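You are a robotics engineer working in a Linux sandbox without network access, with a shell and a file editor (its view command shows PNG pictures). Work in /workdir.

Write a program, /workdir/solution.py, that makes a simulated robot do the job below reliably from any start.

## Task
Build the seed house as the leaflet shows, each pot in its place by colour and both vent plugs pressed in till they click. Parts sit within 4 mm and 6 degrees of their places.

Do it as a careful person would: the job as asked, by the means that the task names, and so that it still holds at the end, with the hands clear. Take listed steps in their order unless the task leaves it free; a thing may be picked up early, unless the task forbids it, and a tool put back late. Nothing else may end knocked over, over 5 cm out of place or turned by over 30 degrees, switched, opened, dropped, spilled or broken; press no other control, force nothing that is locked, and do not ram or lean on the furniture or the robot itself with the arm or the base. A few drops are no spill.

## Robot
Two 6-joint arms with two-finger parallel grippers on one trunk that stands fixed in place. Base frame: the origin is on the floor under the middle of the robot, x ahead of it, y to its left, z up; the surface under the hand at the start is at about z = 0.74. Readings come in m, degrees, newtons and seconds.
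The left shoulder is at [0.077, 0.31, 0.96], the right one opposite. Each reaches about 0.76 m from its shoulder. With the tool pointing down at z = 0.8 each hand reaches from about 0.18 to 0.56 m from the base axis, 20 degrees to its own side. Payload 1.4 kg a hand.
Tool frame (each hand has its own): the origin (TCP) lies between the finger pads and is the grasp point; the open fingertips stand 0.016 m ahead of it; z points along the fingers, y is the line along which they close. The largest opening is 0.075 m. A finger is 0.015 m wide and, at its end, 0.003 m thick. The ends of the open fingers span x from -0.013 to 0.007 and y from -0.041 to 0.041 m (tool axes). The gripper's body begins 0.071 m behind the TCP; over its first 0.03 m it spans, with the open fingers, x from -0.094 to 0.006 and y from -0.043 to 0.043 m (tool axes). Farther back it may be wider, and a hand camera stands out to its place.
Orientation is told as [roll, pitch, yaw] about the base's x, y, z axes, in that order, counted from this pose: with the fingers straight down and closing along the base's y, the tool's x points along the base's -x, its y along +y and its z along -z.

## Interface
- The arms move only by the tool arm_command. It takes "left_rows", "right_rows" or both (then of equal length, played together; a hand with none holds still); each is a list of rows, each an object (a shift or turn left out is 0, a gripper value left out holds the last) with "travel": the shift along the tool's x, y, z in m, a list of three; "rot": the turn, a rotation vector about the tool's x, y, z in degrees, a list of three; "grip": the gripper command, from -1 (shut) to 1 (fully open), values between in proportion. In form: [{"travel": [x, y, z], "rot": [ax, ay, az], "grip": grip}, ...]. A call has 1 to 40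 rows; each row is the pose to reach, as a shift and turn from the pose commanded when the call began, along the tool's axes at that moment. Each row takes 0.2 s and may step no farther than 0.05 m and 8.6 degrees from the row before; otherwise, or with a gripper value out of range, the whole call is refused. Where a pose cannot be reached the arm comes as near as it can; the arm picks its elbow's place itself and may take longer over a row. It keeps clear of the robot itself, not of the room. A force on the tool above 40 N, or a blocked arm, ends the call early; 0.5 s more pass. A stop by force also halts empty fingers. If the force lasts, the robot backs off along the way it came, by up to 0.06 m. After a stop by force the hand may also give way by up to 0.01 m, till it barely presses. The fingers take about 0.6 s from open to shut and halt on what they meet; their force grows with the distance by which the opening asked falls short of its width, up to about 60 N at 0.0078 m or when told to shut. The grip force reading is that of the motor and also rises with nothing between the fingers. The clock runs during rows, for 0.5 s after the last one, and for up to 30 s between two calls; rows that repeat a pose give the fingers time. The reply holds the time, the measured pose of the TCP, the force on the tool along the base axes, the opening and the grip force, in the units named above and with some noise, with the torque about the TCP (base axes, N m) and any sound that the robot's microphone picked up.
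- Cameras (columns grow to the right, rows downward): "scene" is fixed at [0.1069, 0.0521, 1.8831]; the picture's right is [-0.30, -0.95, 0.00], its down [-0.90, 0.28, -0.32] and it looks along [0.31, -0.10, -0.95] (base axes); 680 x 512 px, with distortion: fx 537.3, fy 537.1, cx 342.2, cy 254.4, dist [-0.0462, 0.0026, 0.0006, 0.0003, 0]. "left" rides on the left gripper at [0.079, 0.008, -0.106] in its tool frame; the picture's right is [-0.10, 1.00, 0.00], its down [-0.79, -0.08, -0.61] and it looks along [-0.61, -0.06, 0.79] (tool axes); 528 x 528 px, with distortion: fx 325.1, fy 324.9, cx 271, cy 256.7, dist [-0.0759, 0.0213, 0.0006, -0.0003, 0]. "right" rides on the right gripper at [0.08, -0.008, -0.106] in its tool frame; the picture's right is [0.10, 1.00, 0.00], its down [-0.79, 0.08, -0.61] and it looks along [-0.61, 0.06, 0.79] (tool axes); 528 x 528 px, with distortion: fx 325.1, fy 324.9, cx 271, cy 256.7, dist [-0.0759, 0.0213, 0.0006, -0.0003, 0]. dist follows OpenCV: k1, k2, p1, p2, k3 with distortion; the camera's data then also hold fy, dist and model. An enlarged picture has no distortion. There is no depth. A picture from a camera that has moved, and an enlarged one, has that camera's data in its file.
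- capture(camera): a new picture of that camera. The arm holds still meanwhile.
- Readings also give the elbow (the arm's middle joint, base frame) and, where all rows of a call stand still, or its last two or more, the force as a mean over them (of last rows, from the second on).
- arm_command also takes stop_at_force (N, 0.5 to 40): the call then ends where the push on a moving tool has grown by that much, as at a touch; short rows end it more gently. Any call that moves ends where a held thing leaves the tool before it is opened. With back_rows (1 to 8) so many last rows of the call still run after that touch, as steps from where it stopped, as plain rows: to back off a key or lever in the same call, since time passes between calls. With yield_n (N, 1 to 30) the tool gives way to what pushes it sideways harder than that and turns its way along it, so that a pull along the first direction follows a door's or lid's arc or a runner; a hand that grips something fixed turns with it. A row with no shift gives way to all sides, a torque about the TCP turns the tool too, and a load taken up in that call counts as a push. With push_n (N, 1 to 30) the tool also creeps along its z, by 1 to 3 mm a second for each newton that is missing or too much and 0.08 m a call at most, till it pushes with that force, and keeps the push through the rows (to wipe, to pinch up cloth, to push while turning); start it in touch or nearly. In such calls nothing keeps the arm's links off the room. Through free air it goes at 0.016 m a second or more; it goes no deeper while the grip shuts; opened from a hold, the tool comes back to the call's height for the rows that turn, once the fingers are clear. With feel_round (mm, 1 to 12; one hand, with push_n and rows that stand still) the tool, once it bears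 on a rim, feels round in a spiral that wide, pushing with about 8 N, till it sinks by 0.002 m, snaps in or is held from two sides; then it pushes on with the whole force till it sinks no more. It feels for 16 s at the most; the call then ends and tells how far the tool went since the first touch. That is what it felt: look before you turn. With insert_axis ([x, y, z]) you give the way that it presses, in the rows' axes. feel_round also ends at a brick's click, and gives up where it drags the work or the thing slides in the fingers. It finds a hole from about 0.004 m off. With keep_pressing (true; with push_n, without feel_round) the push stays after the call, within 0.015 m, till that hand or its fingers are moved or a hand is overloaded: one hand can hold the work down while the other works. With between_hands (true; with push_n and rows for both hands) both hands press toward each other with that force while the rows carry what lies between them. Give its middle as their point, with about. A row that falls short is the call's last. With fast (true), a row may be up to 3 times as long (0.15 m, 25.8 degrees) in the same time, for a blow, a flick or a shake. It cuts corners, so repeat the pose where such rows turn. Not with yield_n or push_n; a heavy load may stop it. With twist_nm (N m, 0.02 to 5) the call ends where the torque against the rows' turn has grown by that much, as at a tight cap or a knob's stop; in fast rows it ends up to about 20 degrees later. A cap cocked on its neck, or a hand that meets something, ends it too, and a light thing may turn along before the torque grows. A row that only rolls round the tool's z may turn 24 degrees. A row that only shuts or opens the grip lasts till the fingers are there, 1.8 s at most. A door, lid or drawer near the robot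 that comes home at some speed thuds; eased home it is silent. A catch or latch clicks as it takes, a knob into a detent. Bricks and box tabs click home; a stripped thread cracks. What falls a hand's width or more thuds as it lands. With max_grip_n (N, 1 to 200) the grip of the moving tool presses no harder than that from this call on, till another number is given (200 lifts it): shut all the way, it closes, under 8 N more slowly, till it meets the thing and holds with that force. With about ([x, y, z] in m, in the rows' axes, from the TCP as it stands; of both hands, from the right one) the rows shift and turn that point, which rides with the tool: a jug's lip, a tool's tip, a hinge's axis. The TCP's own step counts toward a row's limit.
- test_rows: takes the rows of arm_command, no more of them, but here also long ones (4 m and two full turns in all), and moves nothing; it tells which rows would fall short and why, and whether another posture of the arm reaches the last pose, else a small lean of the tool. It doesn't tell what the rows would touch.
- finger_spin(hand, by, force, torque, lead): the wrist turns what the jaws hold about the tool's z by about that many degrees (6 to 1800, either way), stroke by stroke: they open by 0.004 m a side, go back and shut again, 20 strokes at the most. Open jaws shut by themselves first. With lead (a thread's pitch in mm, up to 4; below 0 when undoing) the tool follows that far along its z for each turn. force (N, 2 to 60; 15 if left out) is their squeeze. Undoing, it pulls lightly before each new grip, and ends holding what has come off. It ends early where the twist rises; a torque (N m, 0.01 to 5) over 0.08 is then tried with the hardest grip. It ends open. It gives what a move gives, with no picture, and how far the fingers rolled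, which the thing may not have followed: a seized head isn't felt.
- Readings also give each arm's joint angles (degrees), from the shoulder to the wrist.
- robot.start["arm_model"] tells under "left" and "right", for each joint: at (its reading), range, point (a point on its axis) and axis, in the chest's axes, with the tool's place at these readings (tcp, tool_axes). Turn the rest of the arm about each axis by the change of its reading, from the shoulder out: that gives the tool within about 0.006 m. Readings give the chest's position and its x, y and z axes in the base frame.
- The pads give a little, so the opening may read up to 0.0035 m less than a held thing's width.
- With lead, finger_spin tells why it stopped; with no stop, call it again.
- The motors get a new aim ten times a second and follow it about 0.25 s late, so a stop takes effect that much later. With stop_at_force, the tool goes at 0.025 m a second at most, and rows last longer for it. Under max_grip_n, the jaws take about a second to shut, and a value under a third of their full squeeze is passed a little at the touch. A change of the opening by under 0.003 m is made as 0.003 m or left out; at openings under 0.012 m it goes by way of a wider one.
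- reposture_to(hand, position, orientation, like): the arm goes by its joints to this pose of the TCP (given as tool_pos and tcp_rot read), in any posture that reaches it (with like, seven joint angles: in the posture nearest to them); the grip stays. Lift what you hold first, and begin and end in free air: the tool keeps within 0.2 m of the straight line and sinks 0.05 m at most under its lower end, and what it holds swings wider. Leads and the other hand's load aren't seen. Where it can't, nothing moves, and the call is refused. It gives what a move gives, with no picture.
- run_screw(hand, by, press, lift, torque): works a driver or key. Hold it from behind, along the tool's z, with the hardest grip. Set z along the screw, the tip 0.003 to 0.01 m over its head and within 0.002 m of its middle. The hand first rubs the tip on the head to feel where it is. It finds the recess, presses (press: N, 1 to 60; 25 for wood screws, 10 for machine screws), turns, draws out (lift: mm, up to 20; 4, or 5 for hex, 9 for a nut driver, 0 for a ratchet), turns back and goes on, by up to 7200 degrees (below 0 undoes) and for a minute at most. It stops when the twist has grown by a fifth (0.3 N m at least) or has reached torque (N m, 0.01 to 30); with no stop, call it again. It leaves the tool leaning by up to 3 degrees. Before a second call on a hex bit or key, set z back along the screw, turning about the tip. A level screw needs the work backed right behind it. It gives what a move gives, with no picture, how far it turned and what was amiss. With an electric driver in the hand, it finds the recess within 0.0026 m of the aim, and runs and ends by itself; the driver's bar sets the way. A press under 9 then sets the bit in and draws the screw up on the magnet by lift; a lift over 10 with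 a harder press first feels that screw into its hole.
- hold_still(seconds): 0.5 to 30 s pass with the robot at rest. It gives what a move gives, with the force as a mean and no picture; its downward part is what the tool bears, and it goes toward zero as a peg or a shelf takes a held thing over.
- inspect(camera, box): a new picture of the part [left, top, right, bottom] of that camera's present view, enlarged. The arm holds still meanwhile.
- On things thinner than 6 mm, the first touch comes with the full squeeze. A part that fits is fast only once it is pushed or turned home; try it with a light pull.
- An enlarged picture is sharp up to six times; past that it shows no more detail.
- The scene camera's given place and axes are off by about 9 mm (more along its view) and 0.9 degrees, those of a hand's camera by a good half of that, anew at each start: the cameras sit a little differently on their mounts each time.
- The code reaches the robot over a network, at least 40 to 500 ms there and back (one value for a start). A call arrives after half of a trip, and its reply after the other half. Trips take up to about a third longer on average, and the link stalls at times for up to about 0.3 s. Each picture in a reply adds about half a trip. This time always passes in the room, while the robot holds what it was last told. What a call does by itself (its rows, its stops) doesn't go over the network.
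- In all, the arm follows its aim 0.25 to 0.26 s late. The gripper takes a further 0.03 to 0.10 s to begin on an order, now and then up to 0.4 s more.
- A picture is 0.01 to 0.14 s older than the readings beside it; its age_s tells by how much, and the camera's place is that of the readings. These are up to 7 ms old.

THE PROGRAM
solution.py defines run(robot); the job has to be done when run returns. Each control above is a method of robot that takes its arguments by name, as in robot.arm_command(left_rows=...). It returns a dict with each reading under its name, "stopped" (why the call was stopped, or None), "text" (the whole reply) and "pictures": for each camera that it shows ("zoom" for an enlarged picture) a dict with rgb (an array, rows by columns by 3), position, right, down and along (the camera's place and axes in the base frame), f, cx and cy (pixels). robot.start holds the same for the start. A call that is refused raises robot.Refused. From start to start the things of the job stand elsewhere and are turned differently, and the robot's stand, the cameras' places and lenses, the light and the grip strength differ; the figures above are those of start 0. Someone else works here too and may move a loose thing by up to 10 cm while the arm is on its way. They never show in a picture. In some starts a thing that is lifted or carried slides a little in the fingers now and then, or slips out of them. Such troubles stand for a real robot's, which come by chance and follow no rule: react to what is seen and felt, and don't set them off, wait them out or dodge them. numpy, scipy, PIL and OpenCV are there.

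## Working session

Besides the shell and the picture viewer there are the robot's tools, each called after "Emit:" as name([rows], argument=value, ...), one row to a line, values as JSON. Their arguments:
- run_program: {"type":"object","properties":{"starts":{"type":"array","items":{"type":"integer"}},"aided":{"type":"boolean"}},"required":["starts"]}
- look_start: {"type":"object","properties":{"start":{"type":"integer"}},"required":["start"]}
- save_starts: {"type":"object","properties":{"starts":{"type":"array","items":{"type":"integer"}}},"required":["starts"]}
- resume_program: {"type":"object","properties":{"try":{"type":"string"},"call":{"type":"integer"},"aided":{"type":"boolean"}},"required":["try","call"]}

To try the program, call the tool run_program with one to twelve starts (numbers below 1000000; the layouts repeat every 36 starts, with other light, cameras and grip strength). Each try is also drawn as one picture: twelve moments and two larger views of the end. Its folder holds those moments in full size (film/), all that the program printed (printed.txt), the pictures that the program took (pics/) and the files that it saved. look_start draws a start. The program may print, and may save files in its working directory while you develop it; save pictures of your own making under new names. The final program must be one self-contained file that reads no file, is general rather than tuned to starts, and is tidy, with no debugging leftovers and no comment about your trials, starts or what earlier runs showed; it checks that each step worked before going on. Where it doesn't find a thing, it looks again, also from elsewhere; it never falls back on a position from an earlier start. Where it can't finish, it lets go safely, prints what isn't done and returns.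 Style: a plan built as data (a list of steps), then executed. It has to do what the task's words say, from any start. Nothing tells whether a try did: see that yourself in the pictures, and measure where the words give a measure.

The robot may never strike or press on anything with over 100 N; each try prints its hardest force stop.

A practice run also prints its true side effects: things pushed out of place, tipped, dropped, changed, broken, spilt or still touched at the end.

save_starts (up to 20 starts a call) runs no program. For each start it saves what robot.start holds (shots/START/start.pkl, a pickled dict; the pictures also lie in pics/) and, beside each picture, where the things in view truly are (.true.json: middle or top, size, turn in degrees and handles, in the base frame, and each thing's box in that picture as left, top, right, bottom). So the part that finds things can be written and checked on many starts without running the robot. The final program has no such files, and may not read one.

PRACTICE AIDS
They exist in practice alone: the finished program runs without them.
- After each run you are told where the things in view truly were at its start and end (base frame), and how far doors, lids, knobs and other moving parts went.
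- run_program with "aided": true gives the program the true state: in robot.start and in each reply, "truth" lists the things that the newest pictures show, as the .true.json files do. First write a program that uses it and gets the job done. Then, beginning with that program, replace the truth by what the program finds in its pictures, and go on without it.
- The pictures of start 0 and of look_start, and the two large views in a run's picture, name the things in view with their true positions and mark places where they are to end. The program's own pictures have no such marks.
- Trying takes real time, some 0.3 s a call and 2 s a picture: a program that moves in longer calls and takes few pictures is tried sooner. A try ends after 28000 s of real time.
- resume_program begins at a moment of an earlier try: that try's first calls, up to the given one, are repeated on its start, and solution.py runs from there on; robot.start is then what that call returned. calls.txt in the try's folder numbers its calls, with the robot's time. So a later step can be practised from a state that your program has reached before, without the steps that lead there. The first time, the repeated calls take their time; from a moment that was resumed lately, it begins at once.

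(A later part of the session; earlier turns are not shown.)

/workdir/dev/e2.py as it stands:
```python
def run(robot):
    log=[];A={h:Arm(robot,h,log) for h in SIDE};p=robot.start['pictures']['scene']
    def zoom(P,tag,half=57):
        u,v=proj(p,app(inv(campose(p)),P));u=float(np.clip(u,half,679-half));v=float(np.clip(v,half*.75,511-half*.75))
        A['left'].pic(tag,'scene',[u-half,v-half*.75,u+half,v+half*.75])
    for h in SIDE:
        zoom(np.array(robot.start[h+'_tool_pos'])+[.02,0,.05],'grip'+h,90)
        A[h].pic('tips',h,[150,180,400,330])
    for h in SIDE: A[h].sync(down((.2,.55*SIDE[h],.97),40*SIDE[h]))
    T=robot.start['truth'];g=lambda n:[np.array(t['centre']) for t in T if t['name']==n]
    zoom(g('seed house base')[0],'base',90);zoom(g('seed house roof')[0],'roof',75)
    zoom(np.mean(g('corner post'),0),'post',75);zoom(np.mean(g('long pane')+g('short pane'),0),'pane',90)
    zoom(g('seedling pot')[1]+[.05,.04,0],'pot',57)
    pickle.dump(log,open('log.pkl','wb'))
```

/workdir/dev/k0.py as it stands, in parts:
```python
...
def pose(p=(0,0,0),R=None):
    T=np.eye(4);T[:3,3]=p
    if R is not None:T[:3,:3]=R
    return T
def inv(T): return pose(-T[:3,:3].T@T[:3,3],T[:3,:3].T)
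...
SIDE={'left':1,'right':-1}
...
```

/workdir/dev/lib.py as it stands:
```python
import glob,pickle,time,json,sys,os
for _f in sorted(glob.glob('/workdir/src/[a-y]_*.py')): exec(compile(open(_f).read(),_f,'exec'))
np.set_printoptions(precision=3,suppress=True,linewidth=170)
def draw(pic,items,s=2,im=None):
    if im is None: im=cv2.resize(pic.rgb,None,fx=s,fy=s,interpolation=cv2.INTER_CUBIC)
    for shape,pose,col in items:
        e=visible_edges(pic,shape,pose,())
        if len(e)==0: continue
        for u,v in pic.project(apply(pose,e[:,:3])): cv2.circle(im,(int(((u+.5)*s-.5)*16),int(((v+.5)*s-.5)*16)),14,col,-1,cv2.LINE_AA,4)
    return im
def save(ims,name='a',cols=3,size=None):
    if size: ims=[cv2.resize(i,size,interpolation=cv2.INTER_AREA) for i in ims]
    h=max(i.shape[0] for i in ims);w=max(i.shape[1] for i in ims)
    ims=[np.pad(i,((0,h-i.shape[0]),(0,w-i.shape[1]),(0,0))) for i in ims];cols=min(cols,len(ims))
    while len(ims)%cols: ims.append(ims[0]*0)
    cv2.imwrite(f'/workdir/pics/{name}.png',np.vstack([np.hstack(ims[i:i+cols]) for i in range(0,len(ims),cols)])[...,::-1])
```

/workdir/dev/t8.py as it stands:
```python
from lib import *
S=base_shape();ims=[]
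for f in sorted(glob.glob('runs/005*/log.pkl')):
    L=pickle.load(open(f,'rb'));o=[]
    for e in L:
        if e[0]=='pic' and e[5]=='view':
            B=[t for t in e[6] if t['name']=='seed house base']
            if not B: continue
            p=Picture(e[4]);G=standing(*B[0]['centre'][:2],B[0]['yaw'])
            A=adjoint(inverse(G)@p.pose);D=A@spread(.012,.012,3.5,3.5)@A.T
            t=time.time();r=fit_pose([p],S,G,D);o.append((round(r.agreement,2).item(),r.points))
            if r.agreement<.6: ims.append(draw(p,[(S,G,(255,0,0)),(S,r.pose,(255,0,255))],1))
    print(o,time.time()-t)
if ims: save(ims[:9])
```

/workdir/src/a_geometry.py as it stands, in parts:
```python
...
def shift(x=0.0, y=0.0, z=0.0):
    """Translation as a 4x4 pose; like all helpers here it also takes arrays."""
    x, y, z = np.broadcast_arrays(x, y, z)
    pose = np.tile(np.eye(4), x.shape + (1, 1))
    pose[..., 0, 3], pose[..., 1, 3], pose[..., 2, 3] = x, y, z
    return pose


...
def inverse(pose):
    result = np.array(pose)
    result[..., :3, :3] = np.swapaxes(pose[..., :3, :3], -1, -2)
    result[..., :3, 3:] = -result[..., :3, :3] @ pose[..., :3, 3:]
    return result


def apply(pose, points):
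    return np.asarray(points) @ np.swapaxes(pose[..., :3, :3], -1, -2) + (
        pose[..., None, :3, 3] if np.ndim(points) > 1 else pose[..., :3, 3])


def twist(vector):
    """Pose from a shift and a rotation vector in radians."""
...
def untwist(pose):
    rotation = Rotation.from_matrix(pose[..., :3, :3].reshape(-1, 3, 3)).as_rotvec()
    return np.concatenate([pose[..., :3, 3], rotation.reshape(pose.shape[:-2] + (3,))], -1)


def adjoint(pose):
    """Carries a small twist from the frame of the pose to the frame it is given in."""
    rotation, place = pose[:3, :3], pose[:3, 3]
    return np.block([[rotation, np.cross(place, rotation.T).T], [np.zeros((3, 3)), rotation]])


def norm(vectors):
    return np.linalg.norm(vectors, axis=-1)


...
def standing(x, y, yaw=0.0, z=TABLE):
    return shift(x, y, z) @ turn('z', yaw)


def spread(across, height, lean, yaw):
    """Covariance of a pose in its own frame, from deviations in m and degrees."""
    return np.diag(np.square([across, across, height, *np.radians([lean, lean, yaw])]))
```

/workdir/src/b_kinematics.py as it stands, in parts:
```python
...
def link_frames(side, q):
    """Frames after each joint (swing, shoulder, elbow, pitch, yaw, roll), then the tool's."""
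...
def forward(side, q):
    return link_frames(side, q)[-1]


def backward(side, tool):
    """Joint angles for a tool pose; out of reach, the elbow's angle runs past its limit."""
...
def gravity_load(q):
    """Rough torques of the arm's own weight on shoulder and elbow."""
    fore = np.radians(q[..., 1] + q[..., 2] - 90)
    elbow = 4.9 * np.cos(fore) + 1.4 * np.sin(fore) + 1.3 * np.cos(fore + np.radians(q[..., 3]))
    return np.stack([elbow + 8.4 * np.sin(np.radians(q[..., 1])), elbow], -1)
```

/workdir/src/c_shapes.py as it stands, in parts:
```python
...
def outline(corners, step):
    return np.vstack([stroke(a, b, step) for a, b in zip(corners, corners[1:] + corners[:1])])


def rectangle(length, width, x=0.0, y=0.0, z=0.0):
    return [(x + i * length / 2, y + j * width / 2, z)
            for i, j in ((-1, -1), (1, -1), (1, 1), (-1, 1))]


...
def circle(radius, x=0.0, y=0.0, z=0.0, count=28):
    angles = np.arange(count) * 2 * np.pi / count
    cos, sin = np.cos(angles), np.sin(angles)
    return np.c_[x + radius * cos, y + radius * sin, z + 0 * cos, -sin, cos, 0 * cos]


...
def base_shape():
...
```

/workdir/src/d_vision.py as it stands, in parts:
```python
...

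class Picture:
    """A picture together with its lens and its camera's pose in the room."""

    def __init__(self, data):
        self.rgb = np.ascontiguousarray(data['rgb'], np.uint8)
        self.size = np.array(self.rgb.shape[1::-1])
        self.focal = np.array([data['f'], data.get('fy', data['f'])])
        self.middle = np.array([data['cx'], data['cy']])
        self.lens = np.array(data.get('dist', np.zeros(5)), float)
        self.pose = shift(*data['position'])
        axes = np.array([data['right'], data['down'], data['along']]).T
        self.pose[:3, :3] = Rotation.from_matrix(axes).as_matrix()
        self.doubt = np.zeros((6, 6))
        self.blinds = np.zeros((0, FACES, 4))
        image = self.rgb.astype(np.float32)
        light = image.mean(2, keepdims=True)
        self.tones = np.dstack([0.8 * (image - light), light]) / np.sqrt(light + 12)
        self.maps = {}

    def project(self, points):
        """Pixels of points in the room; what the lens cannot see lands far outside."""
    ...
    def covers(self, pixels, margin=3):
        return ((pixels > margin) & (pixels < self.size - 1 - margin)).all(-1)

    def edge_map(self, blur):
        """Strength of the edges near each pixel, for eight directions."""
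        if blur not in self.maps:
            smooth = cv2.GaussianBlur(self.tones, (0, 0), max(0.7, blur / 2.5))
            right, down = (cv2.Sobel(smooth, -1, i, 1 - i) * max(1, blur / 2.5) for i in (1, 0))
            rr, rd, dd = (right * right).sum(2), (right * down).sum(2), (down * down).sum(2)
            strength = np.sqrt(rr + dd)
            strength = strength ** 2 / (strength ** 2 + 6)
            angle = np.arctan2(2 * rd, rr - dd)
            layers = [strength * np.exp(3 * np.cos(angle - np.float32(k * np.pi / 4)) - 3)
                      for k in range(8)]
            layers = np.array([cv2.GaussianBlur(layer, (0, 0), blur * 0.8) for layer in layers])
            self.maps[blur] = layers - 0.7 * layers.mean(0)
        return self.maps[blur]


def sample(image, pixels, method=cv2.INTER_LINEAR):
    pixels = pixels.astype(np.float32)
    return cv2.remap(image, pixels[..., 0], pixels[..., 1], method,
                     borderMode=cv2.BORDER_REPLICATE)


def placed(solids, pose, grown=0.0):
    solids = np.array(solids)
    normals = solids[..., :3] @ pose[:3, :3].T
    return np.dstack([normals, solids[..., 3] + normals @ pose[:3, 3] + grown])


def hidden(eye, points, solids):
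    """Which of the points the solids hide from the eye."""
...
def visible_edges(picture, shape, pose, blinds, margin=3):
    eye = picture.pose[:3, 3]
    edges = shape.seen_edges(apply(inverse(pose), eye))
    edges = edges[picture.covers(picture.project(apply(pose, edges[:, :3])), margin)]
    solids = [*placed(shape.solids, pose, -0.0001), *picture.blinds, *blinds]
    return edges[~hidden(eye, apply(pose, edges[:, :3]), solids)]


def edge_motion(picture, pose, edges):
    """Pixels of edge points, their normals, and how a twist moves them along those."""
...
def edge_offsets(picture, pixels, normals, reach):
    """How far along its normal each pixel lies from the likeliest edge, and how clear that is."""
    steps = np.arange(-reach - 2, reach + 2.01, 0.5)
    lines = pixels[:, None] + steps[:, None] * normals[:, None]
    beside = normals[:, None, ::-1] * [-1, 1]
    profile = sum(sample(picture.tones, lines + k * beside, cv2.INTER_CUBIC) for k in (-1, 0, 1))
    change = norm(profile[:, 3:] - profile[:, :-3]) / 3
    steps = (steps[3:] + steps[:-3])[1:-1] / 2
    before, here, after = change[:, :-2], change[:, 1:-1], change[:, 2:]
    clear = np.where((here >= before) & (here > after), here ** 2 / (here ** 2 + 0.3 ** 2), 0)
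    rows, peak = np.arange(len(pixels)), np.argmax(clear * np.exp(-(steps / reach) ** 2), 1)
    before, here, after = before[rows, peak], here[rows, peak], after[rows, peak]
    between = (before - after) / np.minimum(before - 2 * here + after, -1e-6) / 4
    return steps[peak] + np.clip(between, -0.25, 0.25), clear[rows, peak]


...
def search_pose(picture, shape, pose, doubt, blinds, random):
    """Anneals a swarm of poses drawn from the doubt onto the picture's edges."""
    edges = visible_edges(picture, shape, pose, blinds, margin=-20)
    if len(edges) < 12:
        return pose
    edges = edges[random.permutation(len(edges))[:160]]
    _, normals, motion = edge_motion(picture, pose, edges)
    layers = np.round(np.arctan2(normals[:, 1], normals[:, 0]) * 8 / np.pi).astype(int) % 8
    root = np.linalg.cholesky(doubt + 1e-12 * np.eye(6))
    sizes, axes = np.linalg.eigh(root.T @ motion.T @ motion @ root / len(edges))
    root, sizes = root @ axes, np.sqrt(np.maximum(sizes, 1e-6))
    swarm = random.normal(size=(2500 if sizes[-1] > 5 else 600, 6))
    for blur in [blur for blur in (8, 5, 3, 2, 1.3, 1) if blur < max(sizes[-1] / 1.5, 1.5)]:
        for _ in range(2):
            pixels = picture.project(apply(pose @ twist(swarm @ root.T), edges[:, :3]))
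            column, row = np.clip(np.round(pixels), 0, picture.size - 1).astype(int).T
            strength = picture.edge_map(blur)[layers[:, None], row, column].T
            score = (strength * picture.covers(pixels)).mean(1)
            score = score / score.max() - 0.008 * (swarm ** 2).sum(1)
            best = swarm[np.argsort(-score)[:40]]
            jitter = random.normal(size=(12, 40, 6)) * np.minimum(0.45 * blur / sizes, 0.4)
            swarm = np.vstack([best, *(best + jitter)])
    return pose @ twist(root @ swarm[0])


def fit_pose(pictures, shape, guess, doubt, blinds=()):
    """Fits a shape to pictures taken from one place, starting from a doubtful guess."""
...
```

View /workdir/pics/a.png

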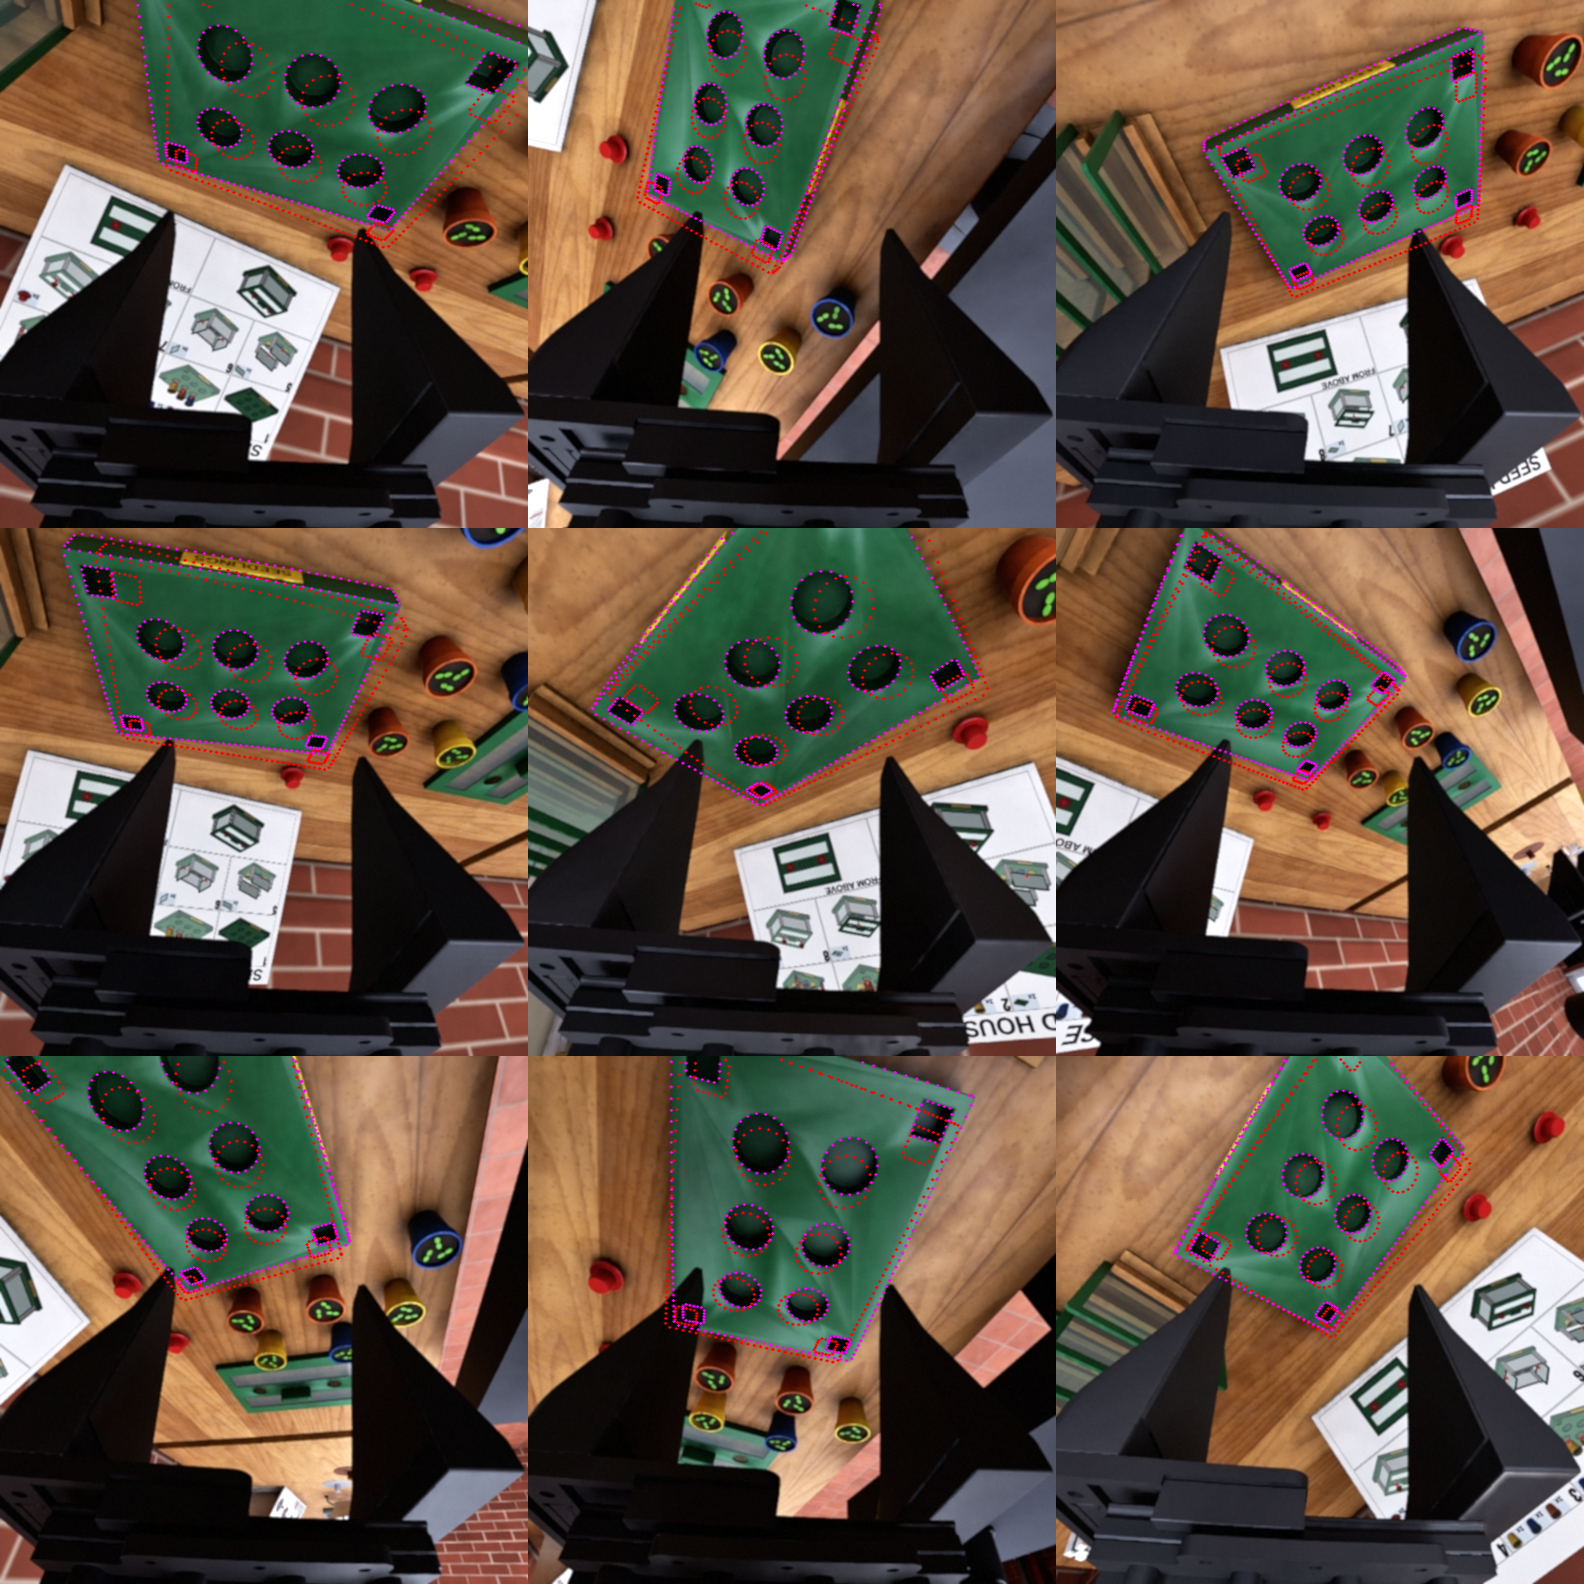

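```bash
cd /workdir; cat > dev/t9.py <<'E'
from lib import *
S=base_shape();data=[]
for f in sorted(glob.glob('runs/005*/log.pkl')):
    L=pickle.load(open(f,'rb'))
    for e in L:
        if e[0]=='pic' and e[5]=='view':
            B=[t for t in e[6] if t['name']=='seed house base']
            if not B: continue
            p=Picture(e[4]);G=standing(*B[0]['centre'][:2],B[0]['yaw'])
            A=adjoint(inverse(G)@p.pose);D=A@spread(.012,.012,3.5,3.5)@A.T
            data.append((f[9:16]+e[1][0],p,fit_pose([p],S,G,D).pose))
top=.028
def groups():
    g={'outer':outline(rectangle(.25,.19,z=top),.005)}
    g['holes']=np.vstack([circle(0.0196, x, y, top, 24) for x, y in POT_HOLES])
    g['sock']=np.vstack([outline(rectangle(0.0212, 0.0212, x, y, top), 0.003) for x, y in SOCKETS])
    g['low']=outline(rectangle(.25,.19,z=0),.005)
    return g
g=groups()
for gam in (.5,1,1.6,2.2):
    out={}
    for k,p,T in data:
        im=(p.rgb/255.).astype('f4')**gam*20;p.tones=im
        R=[]
        for i,(n,E) in enumerate(g.items()):
            E=E[p.covers(p.project(apply(T,E[:,:3])))];E=E[~hidden(p.pose[:3,3],apply(T,E[:,:3]),placed(S.solids,T,-1e-4))]
            if len(E)==0: continue
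            px,nn,J=edge_motion(p,T,E);o,c=edge_offsets(p,px,nn,2)
            outw=np.cross(E[:,3:],[0,0,1.]);d=np.zeros((len(E),4));d[:,i]=(J[:,:3]*outw).sum(1)*1e-3
            R.append(np.c_[J,d,o,c])
        R=np.vstack(R);J,o,c=R[:,:10],R[:,10],R[:,11];x=np.zeros(10)
        for _ in range(8):
            w=c/(1+((o-J@x)/.5)**2)**2;x=np.linalg.solve(J.T*w@J+np.diag([0]*6+[.01]*4),J.T@(w*o))
        out.setdefault(k,[]).append(np.r_[x[6:],np.median(abs(o-J@x)),np.median(c)])
    print('gamma',gam)
    for k,v in out.items(): print('  ',k,np.median(v,0).round(2))
E
python3 dev/t9.py
```

```text
bash:  2051 Killed                     python3 dev/t9.py
```

```bash
cd /workdir; free -m; cat /sys/fs/cgroup/memory.max; sed -i 's/fit_pose(\[p\],S,G,D).pose))/fit_pose([p],S,G,D).pose));p.maps={}/' dev/t9.py; python3 dev/t9.py
```

```text
               total        used        free      shared  buff/cache   available
Mem:            3984         271        3799          13          74        3712
Swap:              0           0           0
gamma 0.5
   start12l [-0.01 -0.42 -0.61  0.    0.17  1.  ]
   start12r [-0.06 -0.37 -0.54 -0.16  0.18  1.  ]
   start29l [-0.06 -0.4  -0.57 -0.22  0.19  1.  ]
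   start29r [ 0.02 -0.12 -0.18 -0.18  0.13  1.  ]
   start4/l [ 0.05 -0.21 -0.33 -0.3   0.13  1.  ]
   start4/r [ 0.01 -0.73 -0.8  -0.52  0.19  1.  ]
gamma 1
   start12l [ 0.01 -0.16 -0.25  0.    0.14  1.  ]
   start12r [-0.08 -0.09 -0.14 -0.04  0.14  1.  ]
   start29l [ 0.05 -0.14 -0.22 -0.27  0.14  1.  ]
   start29r [ 0.01  0.04  0.01 -0.06  0.14  1.  ]
   start4/l [ 0.16 -0.04 -0.1  -0.28  0.12  1.  ]
   start4/r [-0.07 -0.34 -0.37 -0.51  0.16  0.99]
gamma 1.6
   start12l [0.02 0.04 0.03 0.   0.13 0.99]
   start12r [-0.07  0.12  0.15 -0.1   0.13  0.99]
   start29l [ 0.17  0.04  0.04 -0.23  0.14  0.99]
   start29r [ 0.07  0.17  0.22 -0.01  0.15  0.99]
   start4/l [ 0.27  0.09  0.07 -0.21  0.14  0.99]
   start4/r [-0.07 -0.04 -0.01 -0.41  0.16  0.99]
gamma 2.2
   start12l [ 0.08  0.19  0.22 -0.05  0.15  0.97]
   start12r [-0.08  0.27  0.35 -0.08  0.16  0.96]
   start29l [ 0.16  0.19  0.22 -0.22  0.16  0.97]
   start29r [ 0.1   0.27  0.34 -0.02  0.15  0.96]
   start4/l [ 0.34  0.19  0.21 -0.22  0.15  0.97]
   start4/r [-0.01  0.16  0.25 -0.27  0.17  0.97]cat: /sys/fs/cgroup/memory.max: No such file or directory
```

```bash
cd /workdir; python3 - <<'E'
s=open('src/d_vision.py').read()
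a=s.index("        image = self.rgb.astype(np.float32)");b=s.index("        self.maps = {}")
s=s[:a]+s[b:]
a=s.index("    def edge_map(self, blur):");b=s.index("def sample(")
s=s[:a]+'''    def edge_strength(self, pixels, layers, blur):
        """How strong the edges near these pixels are, in one of eight directions each."""
        scale = max(1, int(blur / 1.4))
        if blur not in self.maps:
            image = self.rgb.astype(np.float32)
            light = image.mean(2, keepdims=True)
            tones = np.dstack([0.8 * (image - light), light]) / np.sqrt(light + 12)
            tones = cv2.GaussianBlur(tones, (0, 0), max(0.7, blur / 2.5))
            right, down = (cv2.Sobel(tones, -1, i, 1 - i) * max(1, blur / 2.5) for i in (1, 0))
            rr, rd, dd = (right * right).sum(2), (right * down).sum(2), (down * down).sum(2)
            strength, angle = (rr + dd) / (rr + dd + 6), np.arctan2(2 * rd, rr - dd)
            maps = [strength * np.exp(3 * np.cos(angle - np.float32(k * np.pi / 4)) - 3)
                    for k in range(8)]
            maps = np.array([cv2.GaussianBlur(m, (0, 0), blur * 0.8)[::scale, ::scale]
                             for m in maps])
            self.maps[blur] = (maps - 0.7 * maps.mean(0)).astype(np.float16)
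        maps = self.maps[blur]
        cells = np.clip(np.round(pixels / scale), 0, np.array(maps.shape[:0:-1]) - 1).astype(int)
        return maps[layers, cells[..., 1], cells[..., 0]] * self.covers(pixels).astype(float)


'''+s[b:]
s=s.replace('''            column, row = np.clip(np.round(pixels), 0, picture.size - 1).astype(int).T
            strength = picture.edge_map(blur)[layers[:, None], row, column].T
            score = (strength * picture.covers(pixels)).mean(1)
''','''            score = picture.edge_strength(pixels, layers, blur).mean(1)
''').replace("score / score.max() -","score / max(score.max(), 1e-3) -")
s=s.replace('''    profile = sum(sample(picture.tones, lines + k * beside, cv2.INTER_CUBIC) for k in (-1, 0, 1))
    change = norm(profile[:, 3:] - profile[:, :-3]) / 3
''','''    linear = LINEAR_LIGHT[picture.rgb]
    profile = sum(sample(linear, lines + k * beside, cv2.INTER_CUBIC) for k in (-1, 0, 1)) / 3
    change = norm(profile[:, 3:] - profile[:, :-3])
    level = np.maximum(profile[:, 4:-1] + profile[:, 1:-4], 0).mean(2) / 2
''').replace('''    clear = np.where((here >= before) & (here > after), here ** 2 / (here ** 2 + 0.3 ** 2), 0)
''','''    clear = here ** 2 / (here ** 2 + 0.015 * (level + 0.006) ** 1.5)
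    clear *= (here >= before) & (here > after)
''').replace('''class Picture:''','''LINEAR_LIGHT = (np.arange(256, dtype=np.float32) / 255) ** 2.2


class Picture:''')
open('src/d_vision.py','w').write(s)
s=open('src/c_shapes.py').read()
s=s.replace('0.0196','0.0198').replace('0.0212','0.0216');open('src/c_shapes.py','w').write(s)
E
python3 dev/t8.py
```

```text
[(0.97, 327), (0.87, 358), (0.9, 292), (0.87, 317), (0.87, 364), (0.9, 308), (0.95, 280), (0.81, 361), (0.92, 370), (0.92, 279), (0.95, 274), (0.86, 332), (0.96, 264), (0.93, 321), (0.83, 351), (0.92, 365), (0.89, 355), (0.92, 350), (0.89, 264), (0.79, 283), (0.94, 327), (0.94, 282), (0.94, 318), (0.9, 361), (0.92, 317), (0.95, 262), (0.85, 361), (0.89, 352), (0.9, 328), (0.81, 350), (0.79, 351), (0.78, 351), (0.79, 348)] 0.3747861385345459
[(0.9, 326), (0.91, 289), (0.92, 391), (0.88, 300), (0.9, 329), (0.9, 341), (0.85, 355), (0.84, 301), (0.91, 330), (0.85, 370), (0.9, 361), (0.95, 263), (0.95, 274), (0.86, 284), (0.81, 359), (0.93, 299), (0.83, 339), (0.88, 345), (0.93, 260), (0.87, 254), (0.96, 332), (0.84, 385), (0.89, 313), (0.95, 308), (0.94, 310), (0.81, 370), (0.81, 370), (0.93, 279), (0.91, 339), (0.86, 370), (0.84, 370), (0.84, 370), (0.81, 367)] 0.35516858100891113
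[(0.87, 326), (0.83, 334), (0.87, 362), (0.94, 313), (0.95, 348), (0.98, 314), (0.9, 362), (0.9, 281), (0.88, 347), (0.83, 361), (0.91, 304), (0.89, 370), (0.93, 270), (0.81, 401), (0.93, 349), (0.91, 278), (0.91, 307), (0.92, 370), (0.89, 370), (0.89, 261), (0.84, 315), (0.85, 389), (0.89, 274), (0.86, 318), (0.81, 298), (0.92, 321), (0.91, 295), (0.89, 349), (0.84, 352), (0.69, 401), (0.71, 401), (0.72, 401), (0.72, 401)] 0.3656914234161377
```

```bash
cd /workdir; cat > dev/t10.py <<'E'
from lib import *
S=base_shape();out={}
MOUNT={}
for f in sorted(glob.glob('runs/005*/log.pkl')):
    L=pickle.load(open(f,'rb'))
    for e in L:
        if e[0]=='pic' and e[5]=='view':
            B=[t for t in e[6] if t['name']=='seed house base']
            if not B: continue
            p=Picture(e[4]);G=standing(*B[0]['centre'][:2],B[0]['yaw'])
            A=adjoint(inverse(G)@p.pose);D=A@spread(.012,.012,3.5,3.5)@A.T
            r=fit_pose([p],S,G,D);h=e[1]
            T=shift(*e[3][h+'_tool_pos']);T[:3,:3]=Rotation.from_euler('xyz',e[3][h+'_tcp_rot'],degrees=True).as_matrix()@DOWN[:3,:3]
            MOUNT.setdefault(h,[]).append(untwist(inverse(T)@p.pose))
            out.setdefault((f[9:16],h),[]).append(dict(cam=p.pose,seen=inverse(p.pose)@r.pose,H=r.information,G=G,qc=backward(h,e[2])))
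for h in MOUNT:
    M=twist(np.median(MOUNT[h],0));print(h,(M*1000).round(1),np.median(MOUNT[h],0).round(5).tolist())
pickle.dump((out,{h:twist(np.median(MOUNT[h],0)) for h in MOUNT}),open('dev/fits2.pkl','wb'))
E
python3 dev/t10.py; cat > dev/t11.py <<'E'
from lib import *
out,MOUNT=pickle.load(open('dev/fits2.pkl','rb'))
for mode in (['sag'],['sag','bl'],['sag','bl','wr'],['sag','bl','wr','gain']):
  print(mode)
  for (s,h),rec in out.items():
    M=MOUNT[h];Q=backward(h,np.array([r['cam'] for r in rec])@inverse(M));Qc=np.array([r['qc'] for r in rec]);seen=np.array([r['seen'] for r in rec]);G=rec[0]['G']
    F=link_frames(h,Q);cm=apply(F[5],[.08,0,0])
    wl=np.stack([(F[j][:,:3,a]*np.cross(cm-F[j][:,:3,3],[0,0,-7.])).sum(-1) for j,a in((3,1),(4,2))],-1)
    def errs(x):
        q=Q+x[:6];q[:,1:3]+=x[15:17]*(gravity_load(Q)-[8.5,5.2])
        if 'bl' in mode: q+=x[17:23]*np.tanh((Qc-Q)/.2)
        if 'wr' in mode: q[:,3:5]+=x[23:25]*wl
        if 'gain' in mode: q+=x[25:31]*(Q-Q.mean(0))/57
        return untwist(inverse(G@standing(x[12],x[13],x[14],0))@forward(h,q)@M@twist(x[6:12])@seen)*np.r_[[1000]*3,[57.3]*3]
    sg=np.r_[[3]*6,[.005]*3,[.006]*3,.003,.003,1,[1]*2,[.5]*6,1,1,[1]*6]
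    r=least_squares(lambda x:np.r_[(errs(x)/[.3,.3,.3,.1,.1,.1]).ravel(),x/sg],np.zeros(31),x_scale=sg);x=r.x
    print(s,h[0],np.sqrt((errs(x)**2).mean(0)).round(2),'off',x[:6].round(1),(x[6:9]*1000).round(1),np.degrees(x[9:12]).round(1),x[15:17].round(2),x[17:23].round(2) if mode[-1]=='bl' else x[23:25].round(2) if mode[-1]=='wr' else x[25:].round(1) if mode[-1]=='gain' else (x[12:14]*1000).round(1))
E
python3 dev/t11.py
```

```text
left [[ -98.6 -786.9 -609.1   79.3]
 [ 995.1  -78.2  -60.1    7.6]
 [  -0.3 -612.1  790.8 -106.2]
 [   0.     0.     0.  1000. ]] [0.07933, 0.00763, -0.1062, -0.49645, -0.54763, 1.6028]
right [[  96.9 -787.1 -609.2   79.5]
 [ 995.3   76.5   59.5   -7.9]
 [  -0.2 -612.1  790.8 -106.9]
 [   0.     0.     0.  1000. ]] [0.07948, -0.00786, -0.10688, -0.53358, -0.48382, 1.41606]
['sag']
start12 l [0.6  0.6  0.53 0.15 0.13 0.14] off [-1.  -1.1  1.5 -1.6  2.1  2.6] [ 3.9  0.9 -4.9] [ 0.3 -0.1 -0.1] [0.16 0.79] [-0.8  0.4]
start12 r [0.75 0.84 0.83 0.2  0.25 0.12] off [ 0.2 -0.3  1.2 -1.  -1.2 -1.3] [-4.9  1.   3.6] [ 0.4 -0.1 -0.1] [0.05 0.3 ] [ 1.7 -0.3]
start29 l [0.76 0.99 0.89 0.25 0.24 0.19] off [-0.4 -0.6  0.7 -2.   0.5 -1.3] [ 2.4 -3.2  3.5] [-0.3  0.3  0.2] [0.17 0.89] [ 5.1 -3.1]
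start29 r [0.88 0.75 1.24 0.33 0.29 0.19] off [ 0.4 -0.5  1.4 -2.8 -0.1 -0.3] [ 0.5  8.8 -1.8] [-0.2 -0.1 -0.1] [0.06 0.4 ] [3.8 2.3]
start4/ l [0.79 0.52 0.55 0.22 0.17 0.17] off [-0.4 -0.3  0.3 -1.8 -1.   3.8] [-5.5  1.2 -3.5] [-0.  -0.   0.1] [0.07 0.56] [3.1 4.7]
start4/ r [0.77 0.72 0.88 0.16 0.24 0.17] off [ 1.2 -0.2  0.5 -3.  -1.6  3.4] [ 3.7 -0.6  8.9] [-0.4 -0.3 -0.2] [0.1  0.16] [-5.1  8.4]
['sag', 'bl']
start12 l [0.27 0.49 0.44 0.12 0.1  0.1 ] off [-1.1 -0.5  0.2 -0.8  2.1  2.5] [ 4.1 -0.6 -3.3] [ 0.3 -0.1 -0.1] [0.11 0.78] [-0.14  0.08  0.03 -0.06 -0.08 -0.06]
start12 r [0.45 0.63 0.62 0.18 0.19 0.08] off [ 0.1  0.3  0.3 -0.7 -1.2 -1.5] [-4.4  0.6  3.4] [ 0.4 -0.1 -0.1] [0.04 0.38] [-0.17 -0.06  0.   -0.13 -0.03  0.  ]
start29 l [0.53 0.69 0.87 0.24 0.2  0.11] off [-0.4 -0.  -0.3 -1.5  0.5 -1.2] [ 2.4 -4.2  4.1] [-0.3  0.3  0.2] [0.1  1.02] [-0.17  0.07  0.   -0.05 -0.04 -0.05]
start29 r [0.54 0.59 1.18 0.28 0.28 0.09] off [ 0.3  0.1  0.7 -2.7 -0.1 -0.6] [ 0.7  9.  -2.2] [-0.2 -0.1 -0.1] [0.07 0.54] [-0.24  0.01  0.06  0.   -0.03 -0.07]
start4/ l [0.5  0.44 0.58 0.19 0.16 0.05] off [-0.4  0.  -0.  -1.8 -1.   3.8] [-5.6  1.5 -4.3] [-0.  -0.1  0.1] [0.07 0.79] [-0.2   0.01 -0.    0.04 -0.07 -0.04]
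start4/ r [0.42 0.46 0.69 0.18 0.17 0.1 ] off [ 1.1 -0.2  0.3 -2.8 -1.6  3.1] [ 3.8 -0.6  9.8] [-0.4 -0.3 -0.2] [0.09 0.19] [-0.23  0.05  0.06  0.01 -0.16 -0.03]
['sag', 'bl', 'wr']
start12 l [0.28 0.48 0.43 0.12 0.1  0.1 ] off [-1.1 -0.6  0.2 -0.8  2.1  2.5] [ 4.1 -0.8 -3.1] [ 0.3 -0.1 -0.1] [0.11 0.72] [0.15 0.13]
start12 r [0.36 0.5  0.61 0.18 0.17 0.07] off [ 0.1  0.1  0.2 -0.5 -1.2 -1.4] [-4.8 -0.5  4.8] [ 0.4 -0.1 -0. ] [ 0.06 -0.17] [1.44 0.45]
start29 l [0.54 0.71 0.86 0.21 0.18 0.11] off [-0.4  0.5 -0.9 -1.4  0.5 -1.2] [ 2.4 -3.9  3.6] [-0.3  0.3  0.2] [0.06 0.71] [ 0.4  -0.85]
start29 r [0.55 0.58 1.19 0.28 0.27 0.09] off [ 0.3  0.1  0.7 -2.7 -0.1 -0.6] [ 0.7  9.2 -2.5] [-0.2 -0.1 -0.1] [0.06 0.53] [-0.05 -0.16]
start4/ l [0.53 0.47 0.52 0.17 0.15 0.05] off [-0.4  0.4 -0.6 -1.6 -1.   3.9] [-5.7  1.  -3.8] [-0.1 -0.   0.1] [0.04 0.26] [ 0.85 -0.35]
start4/ r [0.43 0.46 0.67 0.18 0.17 0.1 ] off [ 1.1 -0.3  0.3 -2.7 -1.6  3.1] [ 3.7 -1.2 10.6] [-0.3 -0.3 -0.2] [0.11 0.23] [0.04 0.38]
['sag', 'bl', 'wr', 'gain']
start12 l [0.26 0.47 0.43 0.12 0.1  0.11] off [-1.1 -0.7  0.4 -1.   2.1  2.5] [ 4.1 -0.3 -3.7] [ 0.3 -0.1 -0.1] [0.22 0.53] [-0.1 -0.8 -0.   0.3  0.   0. ]
start12 r [0.34 0.49 0.61 0.17 0.16 0.09] off [ 0.2  0.2  0.2 -0.6 -1.2 -1.4] [-4.8 -0.2  4.6] [ 0.4 -0.1 -0. ] [ 0.15 -0.25] [-0.1 -0.9 -0.1 -0.  -0.2  0. ]
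start29 l [0.45 0.67 0.87 0.21 0.17 0.11] off [-0.4  0.   0.1 -2.2  0.5 -1.2] [ 2.6 -2.5  2. ] [-0.3  0.3  0.2] [0.22 0.44] [ 0.  -1.5 -0.4  0.3  0.4  0.1]
start29 r [0.5  0.55 1.12 0.27 0.27 0.14] off [ 0.3  0.6  0.3 -2.7 -0.1 -0.6] [ 0.7  9.8 -3.4] [-0.2 -0.1 -0.1] [0.12 0.61] [-0.4 -0.3  0.4  0.9 -0.2  0.1]
start4/ l [0.47 0.41 0.47 0.15 0.13 0.06] off [-0.4  0.4 -0.6 -1.6 -1.   3.9] [-5.8  1.1 -4.2] [-0.1 -0.1  0.1] [0.15 0.1 ] [-0.1 -1.7 -0.9 -1.1  0.1  0.1]
start4/ r [0.43 0.46 0.66 0.17 0.17 0.1 ] off [ 1.1 -0.3 -0.2 -2.4 -1.6  3.1] [ 3.6 -1.6 11. ] [-0.3 -0.3 -0.2] [0.29 0.09] [-0.1 -1.2  0.2  0.  -0.2 -0. ]
```

```bash
cd /workdir; cat > dev/t12.py <<'E'
from lib import *
S=base_shape();out={}
_,MOUNT=pickle.load(open('dev/fits2.pkl','rb'))
for f in sorted(glob.glob('runs/005*/log.pkl')):
    L=pickle.load(open(f,'rb'))
    for h in SIDE:
        rec=[];Hs=np.zeros((8,8));gs=np.zeros(8)
        for e in L:
            if e[0]=='pic' and e[5]=='view' and e[1]==h:
                B=[t for t in e[6] if t['name']=='seed house base']
                if not B: continue
                p=Picture(e[4]);G=standing(*B[0]['centre'][:2],B[0]['yaw'])
                A=adjoint(inverse(G)@p.pose);D=A@spread(.012,.012,3.5,3.5)@A.T
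                r=fit_pose([p],S,G,D);E=visible_edges(p,S,r.pose,());E=E[E[:,2]>.0279]
                px,nn,J=edge_motion(p,r.pose,E);o,c=edge_offsets(p,px,nn,2)
                d=(px-p.middle);r2=(d**2).sum(1)/325**2;outw=(J[:,:3]*np.cross(E[:,3:],[0,0,1.])).sum(1)*1e-3
                outer=(abs(E[:,0])>.1249)|(abs(E[:,1])>.0949);hole=abs(E[:,0])<.09
                K=np.c_[(d*nn).sum(1)/100,nn,(d*nn).sum(1)*r2/100,d[:,0]*nn[:,0]/100,outw*outer,outw*(hole&~outer),outw*(~hole&~outer)]
                rec.append((J,K,o,c))
        x=np.zeros(8);xs=[np.zeros(6) for _ in rec]
        for it in range(8):
            Hs=np.eye(8)*1e-3;gs=np.zeros(8);res=[]
            for i,(J,K,o,c) in enumerate(rec):
                w=c/(1+((o-J@xs[i]-K@x)/.5)**2)**2;A=np.linalg.inv(J.T*w@J);xs[i]=A@(J.T*w)@(o-K@x)
                Kp=K-J@A@(J.T*w@K);rr=o-J@xs[i]-K@x;Hs+=Kp.T*w@Kp;gs+=Kp.T*w@rr;res.append(np.median(abs(rr)))
            x+=np.linalg.solve(Hs,gs)
        print(f[9:16],h,'f%,cx,cy,k1%,asp%,dims',x.round(2),'sd',(.25*np.sqrt(np.diag(np.linalg.inv(Hs)))).round(2),np.mean(res).round(3))
E
python3 dev/t12.py
```

```text
start12 left f%,cx,cy,k1%,asp%,dims [ 1.43  0.12  4.32 -0.19  0.23  0.04  0.02  0.09] sd [0.25 0.25 1.85 0.1  0.18 0.02 0.01 0.02] 0.324
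start12 right f%,cx,cy,k1%,asp%,dims [ 1.15 -1.4   1.9   0.06 -0.1  -0.16  0.06  0.08] sd [0.13 0.15 0.71 0.06 0.07 0.02 0.01 0.01] 0.214
start29 left f%,cx,cy,k1%,asp%,dims [ 1.48 -0.3   9.92  0.26  1.02  0.04  0.02  0.01] sd [0.25 0.32 2.56 0.12 0.33 0.03 0.01 0.02] 0.324
start29 right f%,cx,cy,k1%,asp%,dims [ 1.87 -0.9   7.39  0.07  0.07 -0.11  0.09  0.13] sd [0.39 0.44 2.24 0.19 0.21 0.03 0.02 0.03] 0.41
start4/ left f%,cx,cy,k1%,asp%,dims [ 0.27 -1.3   4.03 -0.24  0.44  0.14  0.01  0.03] sd [0.78 1.26 5.32 0.39 0.78 0.06 0.03 0.04] 0.463
start4/ right f%,cx,cy,k1%,asp%,dims [ 1.56  0.39  1.57  0.15 -0.05  0.13 -0.01  0.02] sd [0.26 0.27 1.86 0.11 0.21 0.02 0.01 0.02] 0.334
```

```bash
cd /workdir; python3 - <<'E'
s=open('dev/t12.py').read()
s=s.replace("xs=[np.zeros(6) for _ in rec]","xs=[np.zeros(6) for _ in rec];RR=[r[2] for r in rec]")
s=s.replace("((o-J@xs[i]-K@x)/.5)","(RR[i]/.5)").replace("res.append(","RR[i]=rr;res.append(").replace("range(8):","range(14):")
open('dev/t12.py','w').write(s)
E
python3 dev/t12.py
```

```text
start12 left f%,cx,cy,k1%,asp%,dims [ 1.39 -0.29  4.35 -0.25  0.19  0.04  0.01  0.03] sd [0.1  0.11 0.67 0.05 0.07 0.01 0.01 0.01] 0.155
start12 right f%,cx,cy,k1%,asp%,dims [ 1.47 -1.31  1.17  0.25 -0.13 -0.08  0.05  0.11] sd [0.09 0.11 0.48 0.04 0.04 0.01 0.01 0.01] 0.173
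start29 left f%,cx,cy,k1%,asp%,dims [ 1.04 -0.65 12.07  0.03  1.38  0.07  0.02 -0.02] sd [0.08 0.11 0.8  0.05 0.1  0.01 0.01 0.01] 0.165
start29 right f%,cx,cy,k1%,asp%,dims [ 1.6  -1.87  6.29  0.16  0.38  0.03  0.06  0.11] sd [0.1  0.11 0.59 0.05 0.06 0.01 0.01 0.01] 0.174
start4/ left f%,cx,cy,k1%,asp%,dims [ 1.31 -0.22  8.07  0.2   0.83  0.2  -0.   -0.  ] sd [0.09 0.12 0.72 0.05 0.09 0.01 0.01 0.01] 0.163
start4/ right f%,cx,cy,k1%,asp%,dims [ 1.11 -1.06  8.19  0.03  0.95 -0.09 -0.01  0.08] sd [0.09 0.11 0.8  0.04 0.09 0.01 0.01 0.01] 0.179
```

```bash
cd /workdir; python3 - <<'E'
s=open('dev/t12.py').read()
s=s.replace("outw*(~hole&~outer)]","outw*(~hole&~outer),*[J[:,k]*1e-3*m*(np.sign(E[:,k]-.0)*(abs(E[:,k])>(.03 if k==0 else 0)) if k<2 else 1) for m in (hole&~outer,~hole&~outer) for k in range(3)],J[:,0]*1e-3*np.sign(E[:,0])*outer]")
s=s.replace("K=np.c_[(d*nn)","K=np.column_stack([(d*nn)").replace("*outer]\n","*outer])\n").replace("np.zeros(8)","np.zeros(15)").replace("np.eye(8)*1e-3","np.eye(15)*1e-2")
s=s.replace(",'sd',(.25*np.sqrt(np.diag(np.linalg.inv(Hs)))).round(2)","")
open('dev/t12.py','w').write(s)
E
python3 dev/t12.py; cat runs/005_start12/pics/000_left.json; cat runs/006_start7/pics/002_zoom.json; cat dev/e2.py | grep tips
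```

```text
start12 left f%,cx,cy,k1%,asp%,dims [ 0.52 -0.45 -0.48  0.09 -0.1  -0.09  0.02  0.02  0.05  0.02 -0.81  0.08 -0.01 -0.71 -0.18] 0.14
start12 right f%,cx,cy,k1%,asp%,dims [-0.13 -1.05 -1.93  0.17 -0.14 -0.06  0.06  0.13  0.07 -0.01 -0.83  0.06  0.02 -0.75 -0.3 ] 0.129
start29 left f%,cx,cy,k1%,asp%,dims [ 0.14 -0.62  5.39  0.23  0.82 -0.14  0.02 -0.01  0.04  0.02 -0.85  0.03  0.07 -0.76  0.09] 0.14
start29 right f%,cx,cy,k1%,asp%,dims [ 0.09 -0.96  0.54  0.05  0.08 -0.3   0.07  0.14  0.03  0.01 -1.1   0.05  0.09 -0.96  0.32] 0.123
start4/ left f%,cx,cy,k1%,asp%,dims [ 0.33 -0.31  2.77  0.25  0.37 -0.05 -0.   -0.01  0.05  0.02 -0.86  0.01 -0.03 -0.78 -0.02] 0.132
start4/ right f%,cx,cy,k1%,asp%,dims [-0.04 -0.52 -0.83 -0.05 -0.06 -0.09  0.01  0.05  0.04  0.02 -1.01  0.11  0.03 -1.02 -0.25] 0.138
{"position": [0.2413, 0.098, 1.0707], "right": [0.1008, 0.9948, -0.0141], "down": [0.7849, -0.0708, 0.6156], "along": [0.6115, -0.0731, -0.788], "f": 325.1, "cx": 271.0, "cy": 256.7, "fy": 324.9, "dist": [-0.0759, 0.0213, 0.0006, -0.0003, 0], "model": "radial", "age_s": 0.055}{"position": [0.1785, 0.0944, 1.1222], "right": [0.1028, 0.9947, -0.0055], "down": [0.7943, -0.0788, 0.6024], "along": [0.5987, -0.0663, -0.7982], "f": 676.3, "cx": 255.1, "cy": 267.7, "age_s": 0.035}        A[h].pic('tips',h,[150,180,400,330])
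```

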